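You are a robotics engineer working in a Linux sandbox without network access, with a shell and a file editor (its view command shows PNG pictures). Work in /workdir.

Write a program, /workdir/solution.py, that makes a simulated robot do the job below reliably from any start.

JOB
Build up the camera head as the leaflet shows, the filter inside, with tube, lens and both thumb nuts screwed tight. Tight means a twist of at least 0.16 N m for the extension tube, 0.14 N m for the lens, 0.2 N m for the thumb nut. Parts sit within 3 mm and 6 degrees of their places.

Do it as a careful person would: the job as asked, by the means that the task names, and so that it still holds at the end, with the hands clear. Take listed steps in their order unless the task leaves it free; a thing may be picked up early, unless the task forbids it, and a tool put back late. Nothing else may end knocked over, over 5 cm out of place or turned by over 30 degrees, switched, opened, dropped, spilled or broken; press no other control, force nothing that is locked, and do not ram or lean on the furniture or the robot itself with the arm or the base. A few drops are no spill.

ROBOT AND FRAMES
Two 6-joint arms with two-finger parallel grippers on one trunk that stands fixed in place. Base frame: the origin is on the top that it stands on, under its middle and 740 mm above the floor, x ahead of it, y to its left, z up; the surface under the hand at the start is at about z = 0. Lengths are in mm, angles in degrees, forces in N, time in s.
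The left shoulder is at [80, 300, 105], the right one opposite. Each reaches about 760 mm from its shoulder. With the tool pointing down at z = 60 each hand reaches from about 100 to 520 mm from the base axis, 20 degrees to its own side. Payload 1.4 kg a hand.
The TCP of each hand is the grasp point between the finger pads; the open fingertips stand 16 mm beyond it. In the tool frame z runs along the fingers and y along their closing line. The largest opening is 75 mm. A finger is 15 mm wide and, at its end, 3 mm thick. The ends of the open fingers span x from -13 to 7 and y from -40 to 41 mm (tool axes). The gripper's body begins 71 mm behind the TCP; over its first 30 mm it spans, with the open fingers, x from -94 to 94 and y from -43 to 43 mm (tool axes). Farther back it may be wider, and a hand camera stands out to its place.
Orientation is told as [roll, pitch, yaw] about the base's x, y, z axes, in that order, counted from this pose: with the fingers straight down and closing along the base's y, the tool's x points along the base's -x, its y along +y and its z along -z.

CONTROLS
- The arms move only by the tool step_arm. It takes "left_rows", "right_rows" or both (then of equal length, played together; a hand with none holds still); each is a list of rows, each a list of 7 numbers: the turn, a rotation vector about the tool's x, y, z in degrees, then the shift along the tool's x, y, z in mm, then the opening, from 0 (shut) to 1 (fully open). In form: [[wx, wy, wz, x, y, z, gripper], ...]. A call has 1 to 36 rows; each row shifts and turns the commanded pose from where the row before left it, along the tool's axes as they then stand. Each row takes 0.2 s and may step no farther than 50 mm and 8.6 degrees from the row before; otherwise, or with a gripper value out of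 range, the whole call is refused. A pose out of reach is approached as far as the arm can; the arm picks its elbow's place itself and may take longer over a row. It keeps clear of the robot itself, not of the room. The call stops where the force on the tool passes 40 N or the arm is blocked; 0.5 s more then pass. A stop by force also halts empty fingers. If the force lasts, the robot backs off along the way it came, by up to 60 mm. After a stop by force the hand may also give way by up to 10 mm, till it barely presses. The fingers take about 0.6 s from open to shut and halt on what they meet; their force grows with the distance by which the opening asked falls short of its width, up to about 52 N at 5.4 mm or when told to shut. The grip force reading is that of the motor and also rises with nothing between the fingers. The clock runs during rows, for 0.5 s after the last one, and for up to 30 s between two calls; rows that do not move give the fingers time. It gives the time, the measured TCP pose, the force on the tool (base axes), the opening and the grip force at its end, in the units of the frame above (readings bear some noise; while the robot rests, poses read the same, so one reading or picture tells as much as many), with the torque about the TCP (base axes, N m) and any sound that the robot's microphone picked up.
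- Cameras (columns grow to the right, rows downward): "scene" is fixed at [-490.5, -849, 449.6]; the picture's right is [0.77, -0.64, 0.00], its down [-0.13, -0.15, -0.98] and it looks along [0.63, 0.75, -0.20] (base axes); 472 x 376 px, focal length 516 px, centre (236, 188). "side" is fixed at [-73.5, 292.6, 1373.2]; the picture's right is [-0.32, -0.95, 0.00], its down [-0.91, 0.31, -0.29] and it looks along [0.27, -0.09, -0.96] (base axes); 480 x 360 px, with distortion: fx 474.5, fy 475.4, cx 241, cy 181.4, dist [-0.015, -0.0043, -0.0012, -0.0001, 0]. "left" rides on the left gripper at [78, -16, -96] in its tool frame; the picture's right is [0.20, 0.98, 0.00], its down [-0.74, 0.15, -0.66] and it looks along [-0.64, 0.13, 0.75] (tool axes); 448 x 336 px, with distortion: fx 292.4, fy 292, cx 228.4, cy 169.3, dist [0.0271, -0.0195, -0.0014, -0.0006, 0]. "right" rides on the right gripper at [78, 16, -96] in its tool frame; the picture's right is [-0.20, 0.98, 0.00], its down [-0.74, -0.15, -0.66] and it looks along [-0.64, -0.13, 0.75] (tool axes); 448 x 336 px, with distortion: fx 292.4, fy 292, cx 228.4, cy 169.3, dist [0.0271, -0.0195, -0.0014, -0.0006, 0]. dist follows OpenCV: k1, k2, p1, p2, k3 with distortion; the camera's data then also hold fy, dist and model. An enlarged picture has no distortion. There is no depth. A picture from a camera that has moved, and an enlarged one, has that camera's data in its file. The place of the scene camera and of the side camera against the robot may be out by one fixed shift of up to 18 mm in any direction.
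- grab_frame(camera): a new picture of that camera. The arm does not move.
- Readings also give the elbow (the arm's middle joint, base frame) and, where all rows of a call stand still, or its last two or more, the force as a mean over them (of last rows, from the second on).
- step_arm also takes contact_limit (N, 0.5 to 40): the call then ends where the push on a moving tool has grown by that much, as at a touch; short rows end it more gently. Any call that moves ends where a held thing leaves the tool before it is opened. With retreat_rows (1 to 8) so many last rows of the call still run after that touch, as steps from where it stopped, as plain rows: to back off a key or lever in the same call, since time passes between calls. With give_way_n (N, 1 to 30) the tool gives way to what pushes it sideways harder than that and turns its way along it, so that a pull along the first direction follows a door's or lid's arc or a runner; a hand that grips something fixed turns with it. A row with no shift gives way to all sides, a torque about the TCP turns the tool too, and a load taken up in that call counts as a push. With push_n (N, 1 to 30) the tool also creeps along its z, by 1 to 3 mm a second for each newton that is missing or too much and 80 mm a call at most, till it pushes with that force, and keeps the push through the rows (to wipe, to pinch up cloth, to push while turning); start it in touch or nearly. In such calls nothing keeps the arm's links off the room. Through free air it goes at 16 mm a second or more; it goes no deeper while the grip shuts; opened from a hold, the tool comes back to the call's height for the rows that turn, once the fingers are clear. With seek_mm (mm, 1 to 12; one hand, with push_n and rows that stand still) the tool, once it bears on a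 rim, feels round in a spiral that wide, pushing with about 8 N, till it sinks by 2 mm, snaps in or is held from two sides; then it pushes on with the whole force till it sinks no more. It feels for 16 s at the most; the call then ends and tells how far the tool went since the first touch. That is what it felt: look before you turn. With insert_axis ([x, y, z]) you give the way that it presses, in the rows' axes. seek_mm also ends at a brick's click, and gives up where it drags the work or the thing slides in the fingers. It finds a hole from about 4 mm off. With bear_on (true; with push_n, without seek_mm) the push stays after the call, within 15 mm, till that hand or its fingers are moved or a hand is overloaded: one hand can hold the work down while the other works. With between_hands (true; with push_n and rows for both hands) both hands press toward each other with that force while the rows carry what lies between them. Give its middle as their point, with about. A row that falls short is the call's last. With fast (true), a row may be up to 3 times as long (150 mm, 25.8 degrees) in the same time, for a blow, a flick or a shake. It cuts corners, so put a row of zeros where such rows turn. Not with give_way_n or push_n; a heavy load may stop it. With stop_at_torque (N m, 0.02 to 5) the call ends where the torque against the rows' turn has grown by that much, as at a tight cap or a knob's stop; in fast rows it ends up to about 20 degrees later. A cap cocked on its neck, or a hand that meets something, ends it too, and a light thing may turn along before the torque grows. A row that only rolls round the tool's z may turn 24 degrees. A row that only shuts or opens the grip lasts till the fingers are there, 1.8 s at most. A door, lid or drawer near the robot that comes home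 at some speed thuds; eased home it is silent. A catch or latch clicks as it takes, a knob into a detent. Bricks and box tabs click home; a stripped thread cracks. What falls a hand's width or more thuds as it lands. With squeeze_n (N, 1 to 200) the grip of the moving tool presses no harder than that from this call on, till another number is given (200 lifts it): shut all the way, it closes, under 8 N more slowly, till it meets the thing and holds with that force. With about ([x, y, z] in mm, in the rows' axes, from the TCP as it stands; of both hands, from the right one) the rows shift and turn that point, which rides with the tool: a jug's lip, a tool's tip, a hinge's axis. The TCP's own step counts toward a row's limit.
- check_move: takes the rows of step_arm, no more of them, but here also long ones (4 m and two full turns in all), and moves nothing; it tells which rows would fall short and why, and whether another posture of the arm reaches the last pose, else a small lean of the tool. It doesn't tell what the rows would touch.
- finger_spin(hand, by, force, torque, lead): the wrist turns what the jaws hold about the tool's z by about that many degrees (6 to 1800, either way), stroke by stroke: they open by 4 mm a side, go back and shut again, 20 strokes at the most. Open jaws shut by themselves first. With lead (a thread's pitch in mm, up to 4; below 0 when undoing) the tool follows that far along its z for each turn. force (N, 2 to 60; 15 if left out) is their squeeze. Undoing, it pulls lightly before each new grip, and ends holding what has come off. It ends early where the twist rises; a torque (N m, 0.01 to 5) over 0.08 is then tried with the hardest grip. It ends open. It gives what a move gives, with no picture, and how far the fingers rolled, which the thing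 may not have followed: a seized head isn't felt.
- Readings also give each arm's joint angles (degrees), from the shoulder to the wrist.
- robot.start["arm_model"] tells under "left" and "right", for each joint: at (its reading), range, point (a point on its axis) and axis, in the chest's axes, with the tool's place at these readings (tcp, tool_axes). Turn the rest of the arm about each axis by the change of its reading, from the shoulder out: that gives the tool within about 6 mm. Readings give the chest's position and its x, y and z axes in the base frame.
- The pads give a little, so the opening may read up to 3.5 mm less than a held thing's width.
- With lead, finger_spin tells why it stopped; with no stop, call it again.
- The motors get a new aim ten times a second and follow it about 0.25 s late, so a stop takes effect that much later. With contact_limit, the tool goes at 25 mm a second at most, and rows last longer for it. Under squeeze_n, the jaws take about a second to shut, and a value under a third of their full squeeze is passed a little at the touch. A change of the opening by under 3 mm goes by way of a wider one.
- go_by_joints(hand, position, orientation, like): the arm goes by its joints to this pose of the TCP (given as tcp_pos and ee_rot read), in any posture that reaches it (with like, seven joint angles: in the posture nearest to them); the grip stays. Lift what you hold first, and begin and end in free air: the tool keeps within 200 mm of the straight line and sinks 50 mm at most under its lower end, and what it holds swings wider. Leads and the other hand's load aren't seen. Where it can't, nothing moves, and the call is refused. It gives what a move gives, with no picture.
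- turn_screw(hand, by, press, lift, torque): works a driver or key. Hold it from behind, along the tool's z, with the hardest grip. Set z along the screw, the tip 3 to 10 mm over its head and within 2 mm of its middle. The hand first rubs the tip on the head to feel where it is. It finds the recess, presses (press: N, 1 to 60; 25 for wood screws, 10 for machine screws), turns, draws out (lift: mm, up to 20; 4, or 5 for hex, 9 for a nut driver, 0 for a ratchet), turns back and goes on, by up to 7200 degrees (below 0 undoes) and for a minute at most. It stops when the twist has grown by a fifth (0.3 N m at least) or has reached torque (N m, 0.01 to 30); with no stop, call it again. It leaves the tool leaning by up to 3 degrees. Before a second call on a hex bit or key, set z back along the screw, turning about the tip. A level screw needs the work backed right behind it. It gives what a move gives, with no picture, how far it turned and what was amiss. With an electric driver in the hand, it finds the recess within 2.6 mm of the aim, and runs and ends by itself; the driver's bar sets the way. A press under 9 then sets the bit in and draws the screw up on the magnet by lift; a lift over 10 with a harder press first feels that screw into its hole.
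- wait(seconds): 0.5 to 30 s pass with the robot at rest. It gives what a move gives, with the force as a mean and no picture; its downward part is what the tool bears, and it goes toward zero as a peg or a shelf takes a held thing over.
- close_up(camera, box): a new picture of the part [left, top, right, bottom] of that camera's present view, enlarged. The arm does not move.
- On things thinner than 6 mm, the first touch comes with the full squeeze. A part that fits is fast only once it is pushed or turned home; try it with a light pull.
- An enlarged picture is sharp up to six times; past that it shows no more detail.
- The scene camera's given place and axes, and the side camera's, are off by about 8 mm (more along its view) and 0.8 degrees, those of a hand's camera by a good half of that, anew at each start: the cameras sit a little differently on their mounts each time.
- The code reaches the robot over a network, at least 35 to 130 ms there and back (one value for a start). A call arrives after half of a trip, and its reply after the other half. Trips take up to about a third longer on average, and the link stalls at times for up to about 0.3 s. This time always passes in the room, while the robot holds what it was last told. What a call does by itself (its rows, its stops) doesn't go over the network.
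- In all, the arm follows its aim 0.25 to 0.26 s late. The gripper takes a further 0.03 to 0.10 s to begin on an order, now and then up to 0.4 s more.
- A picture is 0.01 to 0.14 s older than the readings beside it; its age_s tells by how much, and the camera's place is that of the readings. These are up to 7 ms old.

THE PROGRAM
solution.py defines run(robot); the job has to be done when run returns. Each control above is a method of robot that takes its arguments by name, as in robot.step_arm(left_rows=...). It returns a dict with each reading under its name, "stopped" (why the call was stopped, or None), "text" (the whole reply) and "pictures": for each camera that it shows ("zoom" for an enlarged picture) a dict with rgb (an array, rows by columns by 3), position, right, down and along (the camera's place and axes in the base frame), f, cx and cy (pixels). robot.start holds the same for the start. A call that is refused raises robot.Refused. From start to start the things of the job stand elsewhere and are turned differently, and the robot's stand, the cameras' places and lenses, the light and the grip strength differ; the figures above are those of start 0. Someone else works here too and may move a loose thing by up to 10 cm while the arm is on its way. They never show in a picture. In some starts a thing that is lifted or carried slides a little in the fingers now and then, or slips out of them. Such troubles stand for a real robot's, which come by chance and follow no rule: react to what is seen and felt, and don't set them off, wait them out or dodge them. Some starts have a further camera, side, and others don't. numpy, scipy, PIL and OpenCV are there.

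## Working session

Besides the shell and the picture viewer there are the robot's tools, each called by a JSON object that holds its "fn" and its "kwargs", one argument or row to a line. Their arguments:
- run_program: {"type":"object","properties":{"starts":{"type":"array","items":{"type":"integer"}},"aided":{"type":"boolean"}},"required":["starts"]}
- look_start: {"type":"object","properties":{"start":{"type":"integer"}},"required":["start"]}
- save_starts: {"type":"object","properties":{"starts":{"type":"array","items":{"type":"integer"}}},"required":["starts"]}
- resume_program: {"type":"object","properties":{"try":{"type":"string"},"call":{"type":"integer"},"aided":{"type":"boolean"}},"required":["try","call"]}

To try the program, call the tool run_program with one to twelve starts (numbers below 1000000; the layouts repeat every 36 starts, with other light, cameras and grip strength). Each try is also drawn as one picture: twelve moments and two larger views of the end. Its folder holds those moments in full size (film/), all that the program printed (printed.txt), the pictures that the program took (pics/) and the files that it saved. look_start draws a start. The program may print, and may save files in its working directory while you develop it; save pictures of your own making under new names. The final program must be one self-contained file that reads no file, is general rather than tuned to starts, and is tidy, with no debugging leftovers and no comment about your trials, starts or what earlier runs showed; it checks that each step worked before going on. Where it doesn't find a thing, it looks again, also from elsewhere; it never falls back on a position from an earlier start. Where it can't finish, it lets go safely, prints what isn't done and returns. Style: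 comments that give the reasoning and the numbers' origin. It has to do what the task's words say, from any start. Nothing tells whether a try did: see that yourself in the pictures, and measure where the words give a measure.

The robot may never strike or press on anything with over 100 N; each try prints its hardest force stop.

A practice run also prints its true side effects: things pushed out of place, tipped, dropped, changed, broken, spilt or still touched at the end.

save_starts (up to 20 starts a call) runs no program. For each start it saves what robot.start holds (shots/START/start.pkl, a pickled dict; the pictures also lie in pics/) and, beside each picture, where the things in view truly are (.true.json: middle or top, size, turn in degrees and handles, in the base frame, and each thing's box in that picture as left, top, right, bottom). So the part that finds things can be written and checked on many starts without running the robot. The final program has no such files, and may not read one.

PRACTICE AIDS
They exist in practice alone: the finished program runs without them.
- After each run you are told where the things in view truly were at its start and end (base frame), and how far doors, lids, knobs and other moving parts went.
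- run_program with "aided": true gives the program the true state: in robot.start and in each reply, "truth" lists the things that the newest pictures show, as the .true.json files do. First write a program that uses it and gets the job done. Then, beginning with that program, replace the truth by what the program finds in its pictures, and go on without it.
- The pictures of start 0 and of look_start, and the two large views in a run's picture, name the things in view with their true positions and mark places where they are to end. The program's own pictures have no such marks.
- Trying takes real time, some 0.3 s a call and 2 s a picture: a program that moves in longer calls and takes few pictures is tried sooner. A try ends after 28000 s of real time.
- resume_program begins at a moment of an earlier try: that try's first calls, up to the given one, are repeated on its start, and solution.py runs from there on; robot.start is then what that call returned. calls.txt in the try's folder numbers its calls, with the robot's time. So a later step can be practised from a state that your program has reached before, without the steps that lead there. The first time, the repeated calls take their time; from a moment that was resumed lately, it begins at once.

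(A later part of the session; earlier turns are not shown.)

View /workdir/v/a.png

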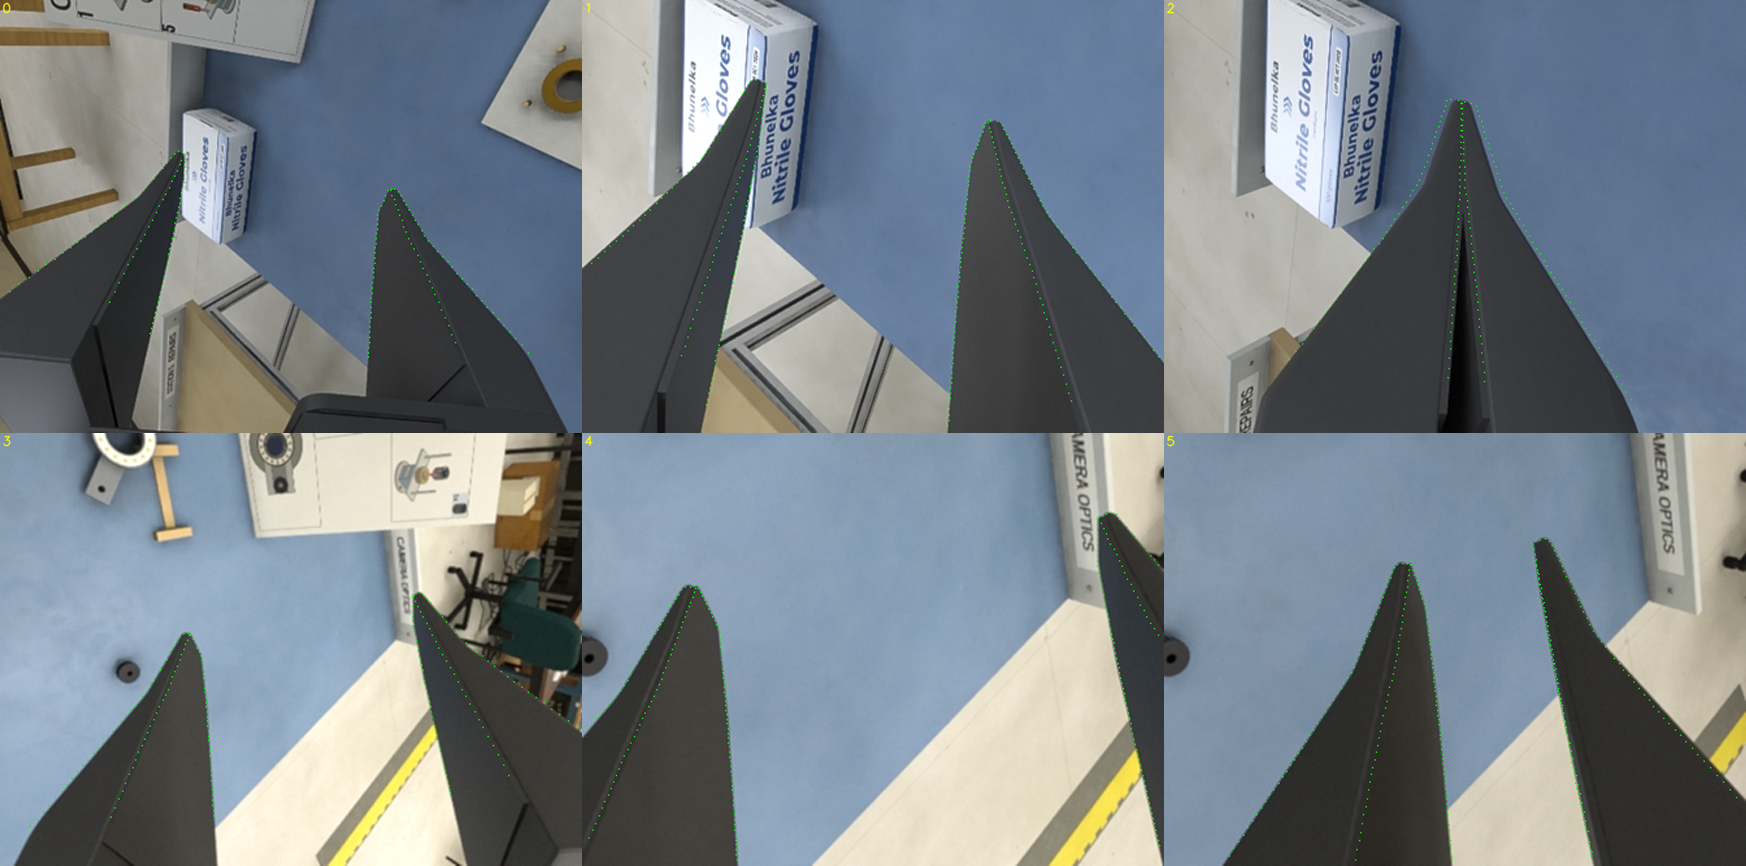

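```bash
cd /workdir && ls && cat src/a_kin.py
```

```text
bases.pkl
cal1.pkl
cal_base.py
cal_fing.py
caldim.py
dv.py
exp
layouts.py
mont.py
pics
runs
shots
solution.py
src
start0
t1.py
t2.py
t3.py
t4.py
t5.py
t6.py
v
import cv2
import numpy as np
from scipy.spatial.transform import Rotation

# ----------------------------------------------------------------------------
# Frames and kinematics. Poses are 4 x 4 matrices; mm and degrees throughout.
# ----------------------------------------------------------------------------
UP = np.array([0.0, 0.0, 1.0])
TOOL_DOWN = np.diag([-1.0, 1.0, -1.0])
MIRROR = {"left": -1.0, "right": 1.0}
# Link sizes as robot.start["arm_model"] gives them. The fixed third joint of
# the readings is left out, so a posture has six angles.
FOOT = {"left": np.array([60.0, 300.0, 105.0]), "right": np.array([60.0, -300.0, 105.0])}
SHOULDER, UPPER_ARM, FOREARM, FOREARM_KINK, WRIST = 20.0, 264.0, 252.24, 13.76, 74.0
TCP_FROM_WRIST = np.array([44.0, 0.0, 166.3])
Q_MIN = np.array([-148.0, -88.0, 2.0, -88.0, 2.0, -118.0])
Q_MAX = np.array([173.0, 118.0, 175.0, 88.0, 178.0, 118.0])


def unit(v):
    v = np.asarray(v, float)
    return v / np.maximum(np.linalg.norm(v, axis=-1, keepdims=True), 1e-12)


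def turn(rotvec):
    return cv2.Rodrigues(np.radians(np.asarray(rotvec, float)))[0]


def turn_of(R):
    return Rotation.from_matrix(R[:3, :3]).as_rotvec(degrees=True)


def turn_onto(a, b):
    """The least turn that takes direction a to direction b."""
    axis = np.cross(a, b)
    return turn(unit(axis) * np.degrees(np.arctan2(np.linalg.norm(axis), np.dot(a, b))))


def angle_between(a, b):
    return np.degrees(np.arctan2(np.linalg.norm(np.cross(a, b)), np.dot(a, b)))


def heading(v):
    return np.degrees(np.arctan2(v[1], v[0]))


def wrap(angle, period=360.0):
    return (angle + period / 2) % period - period / 2


def frame(R=None, p=(0, 0, 0)):
    R = np.eye(3) if R is None else R[..., :3, :3]
    T = np.zeros(np.broadcast_shapes(R.shape[:-2], np.shape(p)[:-1]) + (4, 4))
    T[..., :3, :3], T[..., :3, 3], T[..., 3, 3] = R, p, 1
    return T


def inv(T):
    return np.linalg.inv(T)


def apply(T, points):
    """Points carried by one pose, or by each of a stack of poses."""
    points = np.asarray(points, float)
    if points.ndim == 1:
        return T[..., :3, :3] @ points + T[..., :3, 3]
    return points @ np.swapaxes(T[..., :3, :3], -1, -2) + T[..., None, :3, 3]


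def shifted(T, by):
    return frame(T, T[..., :3, 3] + by)


def turned_about(T, R, point):
    return frame(R, point - R @ point) @ T


def blend(A, B, s):
    return frame(A[:3, :3] @ turn(s * turn_of(inv(A) @ B)), (1 - s) * A[:3, 3] + s * B[:3, 3])


def about(axis, angles):
    """Turns about coordinate axis 0, 1 or 2, for one angle or an array of them."""
    a = np.radians(angles)
    i, j = (axis + 1) % 3, (axis + 2) % 3
    R = np.zeros(np.shape(a) + (3, 3))
    R[..., axis, axis] = 1
    R[..., i, i] = R[..., j, j] = np.cos(a)
    R[..., j, i], R[..., i, j] = np.sin(a), -np.sin(a)
    return R


def chain(hand, q):
    """The tool's pose and the places of shoulder, elbow and both wrist joints, for one posture or many."""
    m = MIRROR[hand]
    swing, lift, elbow, pitch, nod, roll = np.moveaxis(np.asarray(q, float), -1, 0)
    R = about(2, m * swing)
    places = [FOOT[hand] + SHOULDER * R[..., 0]]
    for length, slope in ((UPPER_ARM, lift), (FOREARM, lift + elbow - FOREARM_KINK), (WRIST, lift + elbow + pitch)):
        places.append(places[-1] + length * (R @ about(1, slope))[..., 2])
    R = R @ about(1, lift + elbow + pitch - 180) @ about(0, -m * (nod - 90)) @ about(2, -m * roll) @ TOOL_DOWN
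    return frame(R, places[-1] + R @ TCP_FROM_WRIST), np.stack(places, axis=-2)


def forward(hand, q):
    return chain(hand, q)[0]


def postures(hand, T):
    """Elbow-up joint angles for one pose or a stack of them; NaN out of reach."""
    m = MIRROR[hand]
    R = T[..., :3, :3]
    w = T[..., :3, 3] - R @ TCP_FROM_WRIST - FOOT[hand]
    swing = np.arctan2(w[..., 1], w[..., 0])
    c, s = np.cos(swing)[..., None], np.sin(swing)[..., None]
    ahead = c * R[..., 0, :] + s * R[..., 1, :]
    aside = c * R[..., 1, :] - s * R[..., 0, :]
    pitch = np.arctan2(-ahead[..., 2], -R[..., 2, 2]) + np.pi
    nod = np.arcsin(np.clip(aside[..., 2], -1, 1))
    roll = np.arctan2(-aside[..., 0], aside[..., 1])
    r = np.hypot(w[..., 0], w[..., 1]) - SHOULDER - WRIST * np.sin(pitch)
    z = w[..., 2] - WRIST * np.cos(pitch)
    with np.errstate(invalid="ignore"):
        bend = np.arccos((r * r + z * z - UPPER_ARM ** 2 - FOREARM ** 2) / (2 * UPPER_ARM * FOREARM))
    lift = np.arctan2(r, z) - np.arctan2(FOREARM * np.sin(bend), UPPER_ARM + FOREARM * np.cos(bend))
    elbow = bend + np.radians(FOREARM_KINK)
    q = [m * swing, lift, elbow, pitch - lift - elbow, np.pi / 2 - m * nod, -m * roll]
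    return np.degrees(np.stack(q, axis=-1))


def joint_margin(hand, T):
    """Degrees left to the nearest joint stop; below zero where a pose can't be reached."""
    q = postures(hand, T)
    return np.nan_to_num(np.minimum(q - Q_MIN, Q_MAX - q), nan=-90.0).min(axis=-1)
```

```bash
cd /workdir && cat src/b_edges.py
```

```text
from a_kin import *  #DEV
from functools import cached_property
from scipy.spatial import ConvexHull


# ----------------------------------------------------------------------------
# Measuring poses in pictures: the edges of a known shape are projected and
# drawn onto the edges that the picture shows.
# ----------------------------------------------------------------------------
EDGE_BINS = 12
FAINT_EDGE, CLEAR_EDGE = 2.5, 9.0   # grey levels a pixel; grain stays under the first


class Picture:
    """An undistorted picture. Points are given in the camera's frame."""

    def __init__(self, data):
        self.rgb = np.ascontiguousarray(data["rgb"], dtype=np.uint8)
        self.f = float(data["f"])
        self.centre = np.array([data["cx"], data["cy"]]) - 0.5
        self.size = np.array(self.rgb.shape[1::-1])

    def project(self, points):
        return points[..., :2] / np.maximum(points[..., 2:], 1.0) * self.f + self.centre

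    def ray(self, pixels):
        xy = (np.asarray(pixels, float) - self.centre) / self.f
        return unit(np.concatenate([xy, np.ones(xy.shape[:-1] + (1,))], axis=-1))

    def contains(self, pixels, border=3):
        return ((pixels >= border) & (pixels <= self.size - 1 - border)).all(axis=-1)

    @cached_property
    def smooth(self):
        return cv2.GaussianBlur(self.rgb.astype(np.float32), (0, 0), 0.8)

    @cached_property
    def edge_distances(self):
        """For each direction, how far every pixel is from an edge that runs that way."""
        gx = cv2.Sobel(self.smooth, cv2.CV_32F, 1, 0)
        gy = cv2.Sobel(self.smooth, cv2.CV_32F, 0, 1)
        edges = cv2.Canny(gx.astype(np.int16), gy.astype(np.int16), 16, 32, L2gradient=True) > 0
        way = np.arctan2(2 * (gx * gy).sum(2), (gx * gx - gy * gy).sum(2)) * EDGE_BINS / (2 * np.pi)
        return np.array([cv2.distanceTransform((~(edges & (abs(wrap(way - k, EDGE_BINS)) < 1.1))).astype(np.uint8),
                                               cv2.DIST_L2, 3).clip(0, 99) for k in range(EDGE_BINS)])

    def colours(self, pixels):
        grid = pixels.reshape(len(pixels), -1, 2).astype(np.float32)
        found = cv2.remap(self.smooth, grid, None, cv2.INTER_LINEAR, borderMode=cv2.BORDER_REPLICATE)
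        return found.reshape(pixels.shape[:-1] + (3,))

    def nearest_edges(self, pixels, normals, reach):
        """Along each normal: the offset of the likeliest edge, and how clear it is (0 to 1)."""
        steps = np.arange(-np.ceil(2 * reach) - 2, np.ceil(2 * reach) + 2.1)
        line = pixels[:, None] + steps[:, None] * normals[:, None]
        along = 1.5 * (normals[:, ::-1] * [1, -1])[:, None]
        before, here, after = self.colours(line - along), self.colours(line), self.colours(line + along)
        mean = (before + here + after) / 3
        slope = np.linalg.norm(mean[:, 2:] - mean[:, :-2], axis=2) / 2
        crossing = np.linalg.norm(after - before, axis=2)[:, 2:-2] / 3
        a, b, c = slope[:, :-2], slope[:, 1:-1], slope[:, 2:]
        peak = (b >= a) & (b > c) & (b > FAINT_EDGE) & (crossing < 0.5 * b + 1)
        offset = steps[2:-2] + 0.5 * (a - c) / np.minimum(a - 2 * b + c, -1e-6) * peak
        best = np.argmax(peak * np.sqrt(np.minimum(b, 40)) * np.exp(-0.5 * (offset / reach) ** 2), axis=1)
        pick = np.arange(len(pixels)), best
        return offset[pick], peak[pick] * np.minimum(b[pick] / CLEAR_EDGE, 1)


class Shape:
    """A rigid thing with z up.

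    Its body is made of rounds (x, y, bore radius, radius, z0, z1), blocks (x0, y0,
    z0, x1, y1, z1) and hulls (corner points). The edges that pictures show of it are
    circles (x, y, radius, z), sides of cylinders (x, y, radius, z0, z1) and lines.
    """

    def __init__(self, rounds=(), blocks=(), hulls=(), circles=(), sides=(), lines=()):
        self.rounds, self.blocks = list(rounds), list(blocks)
        self.hulls = [ConvexHull(corners).equations for corners in hulls]
        self.circles, self.sides, self.lines = list(circles), list(sides), list(lines)

    def edges(self, eye, step):
        """Points about step apart on the edges in sight from eye, with their directions."""
        points, ways = [], []
        for x, y, r, z in self.circles:
            a = np.linspace(0, 2 * np.pi, max(10, int(2 * np.pi * r / step)), endpoint=False)
            points.append(np.c_[x + r * np.cos(a), y + r * np.sin(a), z + 0 * a])
            ways.append(np.c_[-np.sin(a), np.cos(a), 0 * a])
        lines = list(self.lines)
        for x, y, r, z0, z1 in self.sides:
            away = np.hypot(eye[0] - x, eye[1] - y)
            for sign in (-1, 1) if away > 1.05 * r else ():
                a = np.arctan2(eye[1] - y, eye[0] - x) + sign * np.arccos(r / away)
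                lines.append([(x + r * np.cos(a), y + r * np.sin(a), z) for z in (z0, z1)])
        for a, b in np.array(lines, float):
            n = max(2, int(np.linalg.norm(np.cross(b - a, unit(eye - a))) / step))
            points.append(a + (np.arange(n)[:, None] + 0.5) / n * (b - a))
            ways.append(np.tile(unit(b - a), (n, 1)))
        points, ways = np.vstack(points), np.vstack(ways)
        seen = ~self.hides(points, eye)
        return points[seen], ways[seen]

    def hides(self, points, eye, grow=-0.25):
        """Whether the body, grown by that many mm, lies between each point and the eye."""
        d = eye - points
        d = np.where(abs(d) < 1e-9, 1e-9, d)
        hidden = np.zeros(len(points), bool)
        flat = (d[:, :2] ** 2).sum(1)
        for x, y, bore, r, z0, z1 in self.rounds:
            t0, t1 = (z0 - grow - points[:, 2]) / d[:, 2], (z1 + grow - points[:, 2]) / d[:, 2]
            t0, t1 = np.maximum(np.minimum(t0, t1), 0), np.minimum(np.maximum(t0, t1), 1)
            p = points[:, :2] - (x, y)
            closest = np.clip(-(p * d[:, :2]).sum(1) / flat, t0, t1)
            r0, r1, least = (np.hypot(*(p + t[:, None] * d[:, :2]).T) for t in (t0, t1, closest))
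            hidden |= (t1 > t0) & (least < r + grow) & (np.maximum(r0, r1) > bore - grow)
        for block in np.array(self.blocks, float):
            t0, t1 = (block[:3] - grow - points) / d, (block[3:] + grow - points) / d
            hidden |= np.maximum(np.minimum(t0, t1).max(1), 0) < np.minimum(np.maximum(t0, t1).min(1), 1)
        for faces in self.hulls:
            height, rate = points @ faces[:, :3].T + faces[:, 3] - grow, d @ faces[:, :3].T
            t = -height / np.where(abs(rate) < 1e-9, 1e-9, rate)
            hidden |= np.where(rate < 0, t, 0).max(1) < np.where(rate >= 0, t, 1).min(1)
        return hidden

    def distance(self, points):
        """How far points are from the rounds and blocks; bores count as filled."""
        x, y, z = np.moveaxis(points, -1, 0)
        gaps = [(np.hypot(x - cx, y - cy) - r, np.maximum(z0 - z, z - z1)) for cx, cy, _, r, z0, z1 in self.rounds]
        gaps += [(np.maximum(b[0] - x, x - b[3]), np.maximum(b[1] - y, y - b[4]), np.maximum(b[2] - z, z - b[5]))
                 for b in self.blocks]
        return np.min([np.linalg.norm(np.maximum(g, 0), axis=0) + np.minimum(np.max(g, axis=0), 0) for g in gaps], axis=0)


def outline(shape, pose, picture, hidden=None, spacing=5.0):
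    """The visible edge points of a shape at pose: in the camera's frame, as pixels, and their normals."""
    points, ways = shape.edges(inv(pose)[:3, 3], spacing * np.linalg.norm(pose[:3, 3]) / picture.f)
    points, ways = apply(pose, points), ways @ pose[:3, :3].T
    pixels = picture.project(points)
    keep = picture.contains(pixels) & (points[:, 2] > 20)
    if hidden is not None:
        keep &= ~hidden(points)
    along = unit(picture.project(points + 0.01 * ways) - pixels)
    return points[keep], pixels[keep], (along[:, ::-1] * [1, -1])[keep]


def nudged(pose, step):
    """pose turned about its own origin by step[:3] and shifted by step[3:], both in the outer axes."""
    return frame(turn(step[:3]) @ pose[:3, :3], pose[:3, 3] + step[3:])


def difference(pose, other):
    return np.r_[turn_of(pose[:3, :3] @ other[:3, :3].T), pose[:3, 3] - other[:3, 3]]


class Fit:
    """A measured pose in a camera's frame, its information matrix, and the share of edges that matched."""

    def __init__(self, pose, information, score, count):
        self.pose, self.information, self.score, self.count = pose, information, score, count


def refine(shape, picture, pose, hidden=None, prior=None, reaches=(5, 4, 3, 2, 1.5, 1.2, 1.2)):
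    """Gauss-Newton on the edge offsets. prior is (pose, information) of what was known before."""
    expected, belief = prior or (pose, np.diag([0.01] * 3 + [0.002] * 3))
    for reach in reaches:
        points, pixels, normals = outline(shape, pose, picture, hidden)
        if len(points) < 12:
            return Fit(pose, np.zeros((6, 6)), 0.0, len(points))
        offset, clear = picture.nearest_edges(pixels, normals, reach)
        pull = np.c_[normals, -(normals * points[:, :2]).sum(1) / points[:, 2]] * picture.f / points[:, 2:]
        J = np.c_[np.radians(np.cross(points - pose[:3, 3], pull)), pull]
        step, strayed = np.zeros(6), difference(pose, expected)
        for _ in range(4):
            weight = clear / (1 + ((offset - J @ step) / (0.8 * reach)) ** 2) ** 2
            information = J.T @ (J * weight[:, None]) / reach ** 2
            step = np.linalg.solve(information + belief, J.T @ (weight * offset) / reach ** 2 - belief @ strayed)
        pose = nudged(pose, step)
    score = np.mean(np.sqrt(clear) * np.exp(-0.5 * ((offset - J @ step) / 1.3) ** 2))
    return Fit(pose, information, score, len(points))


def search(shape, picture, guesses, reach, hidden=None, prior=None, tries=4, slack=3.0):
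    """Slides each guess up to reach pixels over the picture and refines the best matches."""
    near = np.exp(-0.5 * (picture.edge_distances[:, ::2, ::2] / slack) ** 2)
    near -= 0.7 * np.array([cv2.blur(layer, (21, 21)) for layer in near])   # print and clutter match anything
    n = int(reach / 2) + 1
    near = np.pad(near, ((0, 0), (n, n + 1), (n, n + 1)))
    found = []
    for pose in guesses:
        points, pixels, normals = outline(shape, pose, picture, hidden, spacing=7.0)
        if len(points) < 10:
            continue
        bins = np.round(np.arctan2(normals[:, 1], normals[:, 0]) * EDGE_BINS / np.pi).astype(int) % EDGE_BINS
        votes = np.zeros((2 * n + 1, 2 * n + 1), np.float32)
        for k, (u, v) in zip(bins, np.round(pixels / 2).astype(int)):
            votes += near[k, v:v + 2 * n + 1, u:u + 2 * n + 1]
        middle = pixels.mean(0)
        for _ in range(2):
            _, best, _, at = cv2.minMaxLoc(votes)
            swing = turn_onto(picture.ray(middle), picture.ray(middle + 2 * (np.array(at) - n)))
            found.append((best / len(points), frame(swing) @ pose))
            cv2.circle(votes, at, 4, -1e3, -1)
    found.sort(key=lambda item: -item[0])
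    fits = [refine(shape, picture, pose, hidden, prior) for _, pose in found[:tries]]
    return max(fits, key=lambda fit: fit.score, default=Fit(guesses[0], np.zeros((6, 6)), 0.0, 0))
```

```bash
cd /workdir && cat exp/arm0.py exp/e4.py dv.py mont.py cal_base.py caldim.py cal_fing.py layouts.py
```

```text
import pickle, time
np.set_printoptions(precision=2,suppress=True,linewidth=200)
MOUNT={'left':np.array([[0.2033,-0.7386,-0.6428,78],[0.9791,0.1535,0.1334,-16],[0.0002,-0.6565,0.7543,-96],[0,0,0,1]]),
 'right':np.array([[-0.2025,-0.7387,-0.6429,78],[0.9793,-0.1526,-0.1331,16],[0.0002,-0.6566,0.7543,-96],[0,0,0,1]])}
LOG=[]
def tool(p,yaw=0,pitch=0,roll=0):
    return frame(turn([0,0,yaw])@turn([0,-pitch,0])@turn([roll,0,0])@TOOL_DOWN,p)
class Arm:
    def __init__(s,robot,hand):
        s.robot=robot;s.hand=hand;s.grip=1.0
        s.read(robot.start); s.cmd=s.T.copy()
    def read(s,r):
        h=s.hand; s.r=r
        s.q=np.delete(r[h+'_joint angles'],2)
        s.T=frame(Rotation.from_euler('xyz',r[h+'_ee_rot'],degrees=True).as_matrix()@TOOL_DOWN,r[h+'_tcp_pos'])
        s.F=np.array(r[h+'_force']); s.M=np.array(r[h+'_torque']); s.gap=r[h+'_finger_gap']
        return r
    def joints(s,T):
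        r=s.robot.go_by_joints(hand=s.hand,position=T[:3,3].tolist(),orientation=Rotation.from_matrix(T[:3,:3]@TOOL_DOWN).as_euler('xyz',degrees=True).tolist(),like=np.insert(postures(s.hand,T),2,0).tolist())
        s.cmd=T.copy(); return s.read(r)
    def play(s,poses,**k):
        for i in range(0,len(poses),36):
            rows=[]
            for T in poses[i:i+36]:
                D=inv(s.cmd)@T; rows.append([*turn_of(D).tolist(),*D[:3,3].tolist(),s.grip]); s.cmd=T
            r=s.read(s.robot.step_arm(**{s.hand+'_rows':rows},**k))
            if r['stopped']: print('STOP',r['stopped']); break
        return r
    def line(s,T,mm=25,deg=6,rest=0,**k):
        D=inv(s.cmd)@T
        n=int(max(np.linalg.norm(D[:3,3])/mm,np.linalg.norm(turn_of(D))/deg))+1
        return s.play([blend(s.cmd,T,(i+1)/n) for i in range(n)]+[T]*rest,**k)
    def jmove(s,T):
        a=postures(s.hand,s.cmd);b=postures(s.hand,T)
        n=1
        while True:
            P=[s.cmd]+[forward(s.hand,a+(b-a)*(i+1)/n) for i in range(n)]
            if all(np.linalg.norm((inv(x)@y)[:3,3])<40 and np.linalg.norm(turn_of(inv(x)@y))<8 for x,y in zip(P,P[1:])): break
            n+=1
        return s.play(P[1:]+[T])
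    def pix(s,X):
        c=apply(inv(s.T@MOUNT[s.hand]),X)
        return c[...,:2]/c[...,2:]*292.4+[228.4,169.3]
    def shot(s,X=None,tag='',pad=15,box=None):
        if X is None and box is None: p=s.robot.grab_frame(camera=s.hand); pic=p['pictures'][s.hand]
        else:
            if box is None:
                u=s.pix(X); lo=u.min(0)-pad;hi=u.max(0)+pad
                box=[int(max(lo[0],0)),int(max(lo[1],0)),int(min(hi[0],448)),int(min(hi[1],336))]
            p=s.robot.close_up(camera=s.hand,box=box); pic=p['pictures']['zoom']
        LOG.append(dict(hand=s.hand,tag=tag,pic=pic,q=s.q,T=s.T,cmd=s.cmd,F=s.F,M=s.M,gap=s.gap,truth=p.get('truth')))
        return p
def save(): pickle.dump(LOG,open('log.pkl','wb'))
def run(robot):
    import json
    for hand in ('left','right'):
        A=Arm(robot,hand)
        A.jmove(forward(hand,A.q+[0,-3,-16,6,0,0]))
        A.joints(forward(hand,[A.q[0],-20,80,84,90,0]))
        for j in (-40,0,40,80):
            A.jmove(forward(hand,[j,-35,86,84,85,95])); A.line(A.cmd)
            A.shot(box=[0,0,448,336],tag='survey')
        A.jmove(forward(hand,[0,-35,86,84,85,95]))
        for g in (1,0.6,0.3,0.0):
            A.grip=g; A.line(A.cmd,rest=5); A.shot(tag='fing',box=[0,0,448,336])
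            A.shot(tag='fingz',box=[100,90,348,276])
        A.grip=1; A.line(A.cmd,rest=3)
    save()
import sys; sys.path.insert(0,'/workdir/src')
import pickle,json,glob,os,time
import numpy as np, cv2
np.set_printoptions(precision=2,suppress=True,linewidth=200)
def show(ims,out='v/a.png',cols=3,scale=1.0,labels=None):
    ims=[np.ascontiguousarray(i) for i in ims]
    ims=[cv2.cvtColor(i,cv2.COLOR_GRAY2RGB) if i.ndim==2 else i for i in ims]
    if scale!=1: ims=[cv2.resize(i,None,fx=scale,fy=scale,interpolation=cv2.INTER_CUBIC if scale>1 else cv2.INTER_AREA) for i in ims]
    h=max(i.shape[0] for i in ims);w=max(i.shape[1] for i in ims)
    cols=min(cols,len(ims));rows=(len(ims)+cols-1)//cols
    W=np.zeros((h*rows,w*cols,3),np.uint8)
    for k,i in enumerate(ims):
        y,x=h*(k//cols),w*(k%cols)
        W[y:y+i.shape[0],x:x+i.shape[1]]=i
        cv2.putText(W,str(labels[k] if labels else k),(x+2,y+12),0,0.42,(255,255,0),1,cv2.LINE_AA)
    cv2.imwrite(out,W[...,::-1])
def load(run): return pickle.load(open(f'/workdir/runs/{run}/log.pkl','rb'))
def plot(series,out='v/p.png',w=520,h=260,cols=3):
    ims=[];cs=[(255,80,80),(80,255,80),(100,140,255),(255,255,80),(255,80,255),(80,255,255)]
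    for name,ys in series:
        ys=np.atleast_2d(np.array(ys,float));im=np.zeros((h,w,3),np.uint8);lo,hi=np.nanmin(ys),np.nanmax(ys)+1e-9
        for t in np.linspace(lo,hi,5):
            y=int(h-10-(t-lo)/(hi-lo)*(h-30));cv2.line(im,(45,y),(w,y),(50,50,50));cv2.putText(im,f'{t:.2f}',(0,y+4),0,0.38,(200,200,200),1,cv2.LINE_AA)
        for y,c in zip(ys,cs):
            P=np.c_[48+np.arange(len(y))/max(len(y)-1,1)*(w-55),h-10-(y-lo)/(hi-lo)*(h-30)].astype(np.int32)
            cv2.polylines(im,[P],False,c,1,cv2.LINE_AA)
            for p in P: cv2.circle(im,tuple(p),1,c,-1)
        ims.append(im)
    show(ims,out,cols,labels=[n for n,_ in series])
import sys
from PIL import Image, ImageDraw
def mont(out,files,cols=3,scale=1.0,label=True):
    ims=[Image.open(f).convert('RGB') for f in files]
    if scale!=1: ims=[i.resize((int(i.width*scale),int(i.height*scale)),Image.LANCZOS) for i in ims]
    w=max(i.width for i in ims);h=max(i.height for i in ims)
    rows=(len(ims)+cols-1)//cols
    W=Image.new('RGB',(w*min(cols,len(ims)),h*rows))
    for k,i in enumerate(ims):
        W.paste(i,(w*(k%cols),h*(k//cols)))
        if label: ImageDraw.Draw(W).text((w*(k%cols)+2,h*(k//cols)+2),files[k].split('/')[-1],fill=(255,255,0))
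    W.save(out)
if __name__=='__main__':
    mont(sys.argv[1],sys.argv[4:],int(sys.argv[2]),float(sys.argv[3]))
from dv import *
from b_edges import *
exec(open('exp/arm0.py').read().split('LOG=')[0])
def base(d):
    L,W,zt,zb,S,rs,zs,rt,ztip,rm,zm,rb,zbore,rf,zf,zth,rm2=d
    c=[(L,W),(L,-W),(-L,-W),(-L,W)]
    lines=[[(*c[i-1],z),(*c[i],z)] for i in range(4) for z in (zt,zb)]
    return Shape(rounds=[(s*S,0,0,rs,zt,zs) for s in(-1,1)]+[(0,0,rb,rm,zt,zm),(0,0,0,rf,0,zf)],blocks=[(-L,-W,zb,L,W,zt),(-22,-17,zf,22,17,zb)],
      circles=[(s*S,0,rt,ztip) for s in(-1,1)]+[(s*S,0,rs,zth) for s in(-1,1)]+[(0,0,rm,zm),(0,0,rb,zbore),(0,0,rf,zf),(0,0,rm2,zt)],sides=[(s*S,0,rs,zt+2,zs) for s in(-1,1)],lines=lines)
def draw(pic,shape,pose,hidden=None,img=None,col=(0,255,0)):
    img=pic.rgb.copy() if img is None else img
    _,px,_=outline(shape,pose,pic,hidden,spacing=4)
    for u,v in np.round(px).astype(int): img[v,u]=col
    return img
if __name__=='__main__':
    d=[67,21,46,42,55,3,122,1.8,124,17.5,56,12.2,55,40,4,112,17.5]
    sh=base(d)
    L=load('005_start0'); B=frame(turn([0,0,90]),[372,98,0])
    ims=[]
    for i in (10,14,18,26,30,34):
        l=L[i];pic=Picture(l['pic']);g=inv(l['T']@MOUNT[l['hand']])@B
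        c=apply(g,[0,0,60])
        G=[shifted(turned_about(g,turn(unit(c)*a),c),c*s) for a in (-6,-3,0,3,6) for s in (-.08,-.04,0,.04,.08)]
        t=time.time();f=search(sh,pic,G,70);print(i,f.score,f.count,time.time()-t,difference(B@inv(f.pose),B@inv(g)))
        ims.append(draw(pic,sh,f.pose))
    show(ims,scale=1.4)
from dv import *
from b_edges import *
from scipy.spatial import cKDTree
def calibrate(build,d,pics,poses,fixed=(),reaches=(4,3,3,2,2,1.5,1.2,1.2),priors=None,hiddens=None,damp=1.0,verbose=True):
    d=np.array(d,float);poses=list(poses)
    for reach in reaches:
        sh=build(d); alt=[build(d+0.003*e) for e in np.eye(len(d))]
        H=np.eye(len(d))*damp;g=np.zeros(len(d));sc=[]
        for k,pic in enumerate(pics):
            hid=hiddens[k] if hiddens else None
            pr=priors[k] if priors else None
            f=refine(sh,pic,poses[k],hid,pr,reaches=(reach,reach));pose=poses[k]=f.pose;sc.append(f.score)
            points,px,nr=outline(sh,pose,pic,hid)
            off,cl=pic.nearest_edges(px,nr,reach)
            pull=np.c_[nr,-(nr*points[:,:2]).sum(1)/points[:,2]]*pic.f/points[:,2:]
            J=np.c_[np.radians(np.cross(points-pose[:3,3],pull)),pull]
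            D=[]
            for a in alt:
                p2,_,_=outline(a,pose,pic,hid)
                dist,j=cKDTree(p2).query(points)
                D.append(((p2[j]-points)*pull).sum(1)/0.003*(dist<0.02))
            D=np.array(D).T
            w=cl/(1+(off/(0.8*reach))**2)**2/reach**2
            A=J.T@(J*w[:,None])+np.eye(6)*1e-3+(pr[1] if pr else 0);Bm=J.T@(D*w[:,None])
            gp=J.T@(w*off)-(pr[1]@difference(pose,pr[0]) if pr else 0)
            H+=D.T@(D*w[:,None])-Bm.T@np.linalg.solve(A,Bm); g+=D.T@(w*off)-Bm.T@np.linalg.solve(A,gp)
        for i in fixed: H[i,i]+=1e9
        d=d+np.linalg.solve(H,g)
    if verbose: print('score',np.mean(sc).round(3),np.min(sc).round(3),'\n dims',d.round(2).tolist(),'\n sd',np.sqrt(np.diag(np.linalg.inv(H))))
    return d,poses,sc

def calibrate_groups(build,d,groups,poses,prior,fixed=(),reaches=(6,5,4,3,3,2,2,1.5,1.2,1.2),damp=1.0):
    """groups: list of lists of (pic,arg,offset) sharing one pose"""
    d=np.array(d,float);poses=list(poses)
    for reach in reaches:
        cache={}
        H=np.eye(len(d))*damp;g=np.zeros(len(d));sc=[];back=[]
        for k,grp in enumerate(groups):
            pose=poses[k];A=prior[k][1].copy();gp=-prior[k][1]@difference(pose,prior[k][0]);Bm=np.zeros((6,len(d)))
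            for pic,arg in grp:
                if arg not in cache: cache[arg]=(build(d,arg),[build(d+0.003*e,arg) for e in np.eye(len(d))])
                sh,alt=cache[arg]
                points,px,nr=outline(sh,pose,pic)
                off,cl=pic.nearest_edges(px,nr,reach)
                pull=np.c_[nr,-(nr*points[:,:2]).sum(1)/points[:,2]]*pic.f/points[:,2:]
                J=np.c_[np.radians(np.cross(points-pose[:3,3],pull)),pull]
                D=[]
                for a in alt:
                    p2,_,_=outline(a,pose,pic)
                    dist,j=cKDTree(p2).query(points)
                    D.append(((p2[j]-points)*pull).sum(1)/0.003*(dist<0.02))
                D=np.array(D).T
                w=cl/(1+(off/(0.8*reach))**2)**2/reach**2;sc.append(np.mean(np.sqrt(cl)*np.exp(-.5*(off/1.3)**2)))
                A+=J.T@(J*w[:,None]);Bm+=J.T@(D*w[:,None]);gp+=J.T@(w*off);H+=D.T@(D*w[:,None]);g+=D.T@(w*off)
            H-=Bm.T@np.linalg.solve(A,Bm); g-=Bm.T@np.linalg.solve(A,gp);back.append((A,Bm,gp))
        for i in fixed: H[i,i]+=1e9
        dd=np.linalg.solve(H,g);d=d+dd
        poses=[nudged(p,np.linalg.solve(A,gp-Bm@dd)) for p,(A,Bm,gp) in zip(poses,back)]
    print('score',np.mean(sc).round(3),np.min(sc).round(3),'\n dims',d.round(2).tolist(),'\n sd',np.sqrt(np.diag(np.linalg.inv(H))))
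    return d,poses
from cal_base import *
from caldim import *
def finger(d,gap):
    zt,xf0,xb0,t0,i0, z1,xf1,xb1,t1,i1, xf2,xb2,t2,i2, xf3,xb3,t3,i3,z3,b1,b2=d
    lev=[(zt,xf0,xb0,t0,i0,i0),(z1,xf1,xb1,t1,i1,b1),(-28,xf2,xb2,t2,i2,b2),(z3,xf3,xb3,t3,i3,i3)]
    lines=[];hulls=[]
    for s in (-1,1):
        P=[[(xf,s*(gap/2+i),z),(xf,s*(gap/2+t),z),(xb,s*(gap/2+b),z),(xb,s*(gap/2+t*.6),z)] for z,xf,xb,t,i,b in lev]
        for k,(a,b) in enumerate(zip(P,P[1:])):
            lines+=[(a[0],b[0]),(a[1],b[1])]+([(a[2],b[2])] if k<2 else []);hulls.append(a+b)
        lines+=[(P[0][0],P[0][1]),(P[0][0],P[0][2])]
    return Shape(lines=lines,hulls=hulls)
d0=[16,3.5,-5,2.2,0, -4,6,-15,6.5,0, 8,-33,15,1, 10,-70,24,3,-52,0,1]
if __name__=='__main__':
    groups=[];poses=[];prior=[]
    for run in sorted(glob.glob('runs/008*')):
        L=load(run[5:])
        for h in MOUNT:
            groups.append([(Picture(l['pic']),round(l['gap']*2)/2) for l in L if l['hand']==h and l['tag'].startswith('fing')])
            prior.append((inv(MOUNT[h]),np.diag([4]*3+[0.05]*3)))
    for s in range(36):
        P=pickle.load(open(f'shots/{s}/start.pkl','rb'))['pictures']
        for h in MOUNT:
            p=dict(P[h]);K=np.array([[p['f'],0,p['cx']-.5],[0,p['fy'],p['cy']-.5],[0,0,1]]);K2=K.copy();K2[1,1]=p['f']
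            p['rgb']=cv2.undistort(p['rgb'],K,np.array(p['dist'],float),None,K2)
            groups.append([(Picture(p),75)]);prior.append((inv(MOUNT[h]),np.diag([4]*3+[0.05]*3)))
    for g,pr in zip(groups,prior):
        f=search(finger(d0,75),g[0][0],[shifted(pr[0],[0,0,z]) for z in (-12,-8,-4,0,4,8,12)],40,prior=pr);poses.append(f.pose);del g[0][0].edge_distances
    d,poses=calibrate_groups(finger,d0,groups,poses,prior,fixed=(15,18))
    E=np.array([difference(p,pr[0]) for p,pr in zip(poses,prior)]);print(E[:12],E.mean(0),E.std(0))
    E=np.array([difference(inv(p),inv(pr[0])) for p,pr in zip(poses,prior)]);print(E[0::2].mean(0),E[1::2].mean(0),E.std(0),abs(E).max(0))
    show([draw(groups[k][i][0],finger(d,groups[k][i][1]),poses[k]) for k,i in ((0,0),(0,3),(0,7),(3,0),(3,1),(3,5))],scale=1.3)
import pickle,json,glob,os
import numpy as np
def things(s):
    th={}
    for f in glob.glob(f'shots/{s}/pics/*.true.json'):
        for t in json.load(open(f))['things']:
            th[(t['name'],tuple(t['centre']))]=t
    return [th[k] for k in sorted(th)]
if __name__=='__main__':
    ab={'extension tube':'T','lens':'L','light rest':'rest','optics board':'B','red filter':'F','ring light':'R','spacer':'S','thumb nut':'N','leaflet':'leaf'}
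    for s in range(36):
        out=[]
        for t in things(s):
            if t['name'].startswith('box'): continue
            c=t['centre']
            out.append(f"{ab.get(t['name'],t['name'])}({c[0]:.0f},{c[1]:.0f}"+(f",z{t['foot_top_z'][0]:.0f}" if t['foot_top_z'][0]>0.5 else '')+(f",t{t['tilt']}" if t['tilt'] else '')+(f",y{t['yaw']:.0f}" if t['name'] in('optics board','light rest') else '')+')')
        print(s, '' if os.path.exists(f'shots/{s}/pics/000_side.png') else 'NOSIDE',' '.join(out))
```

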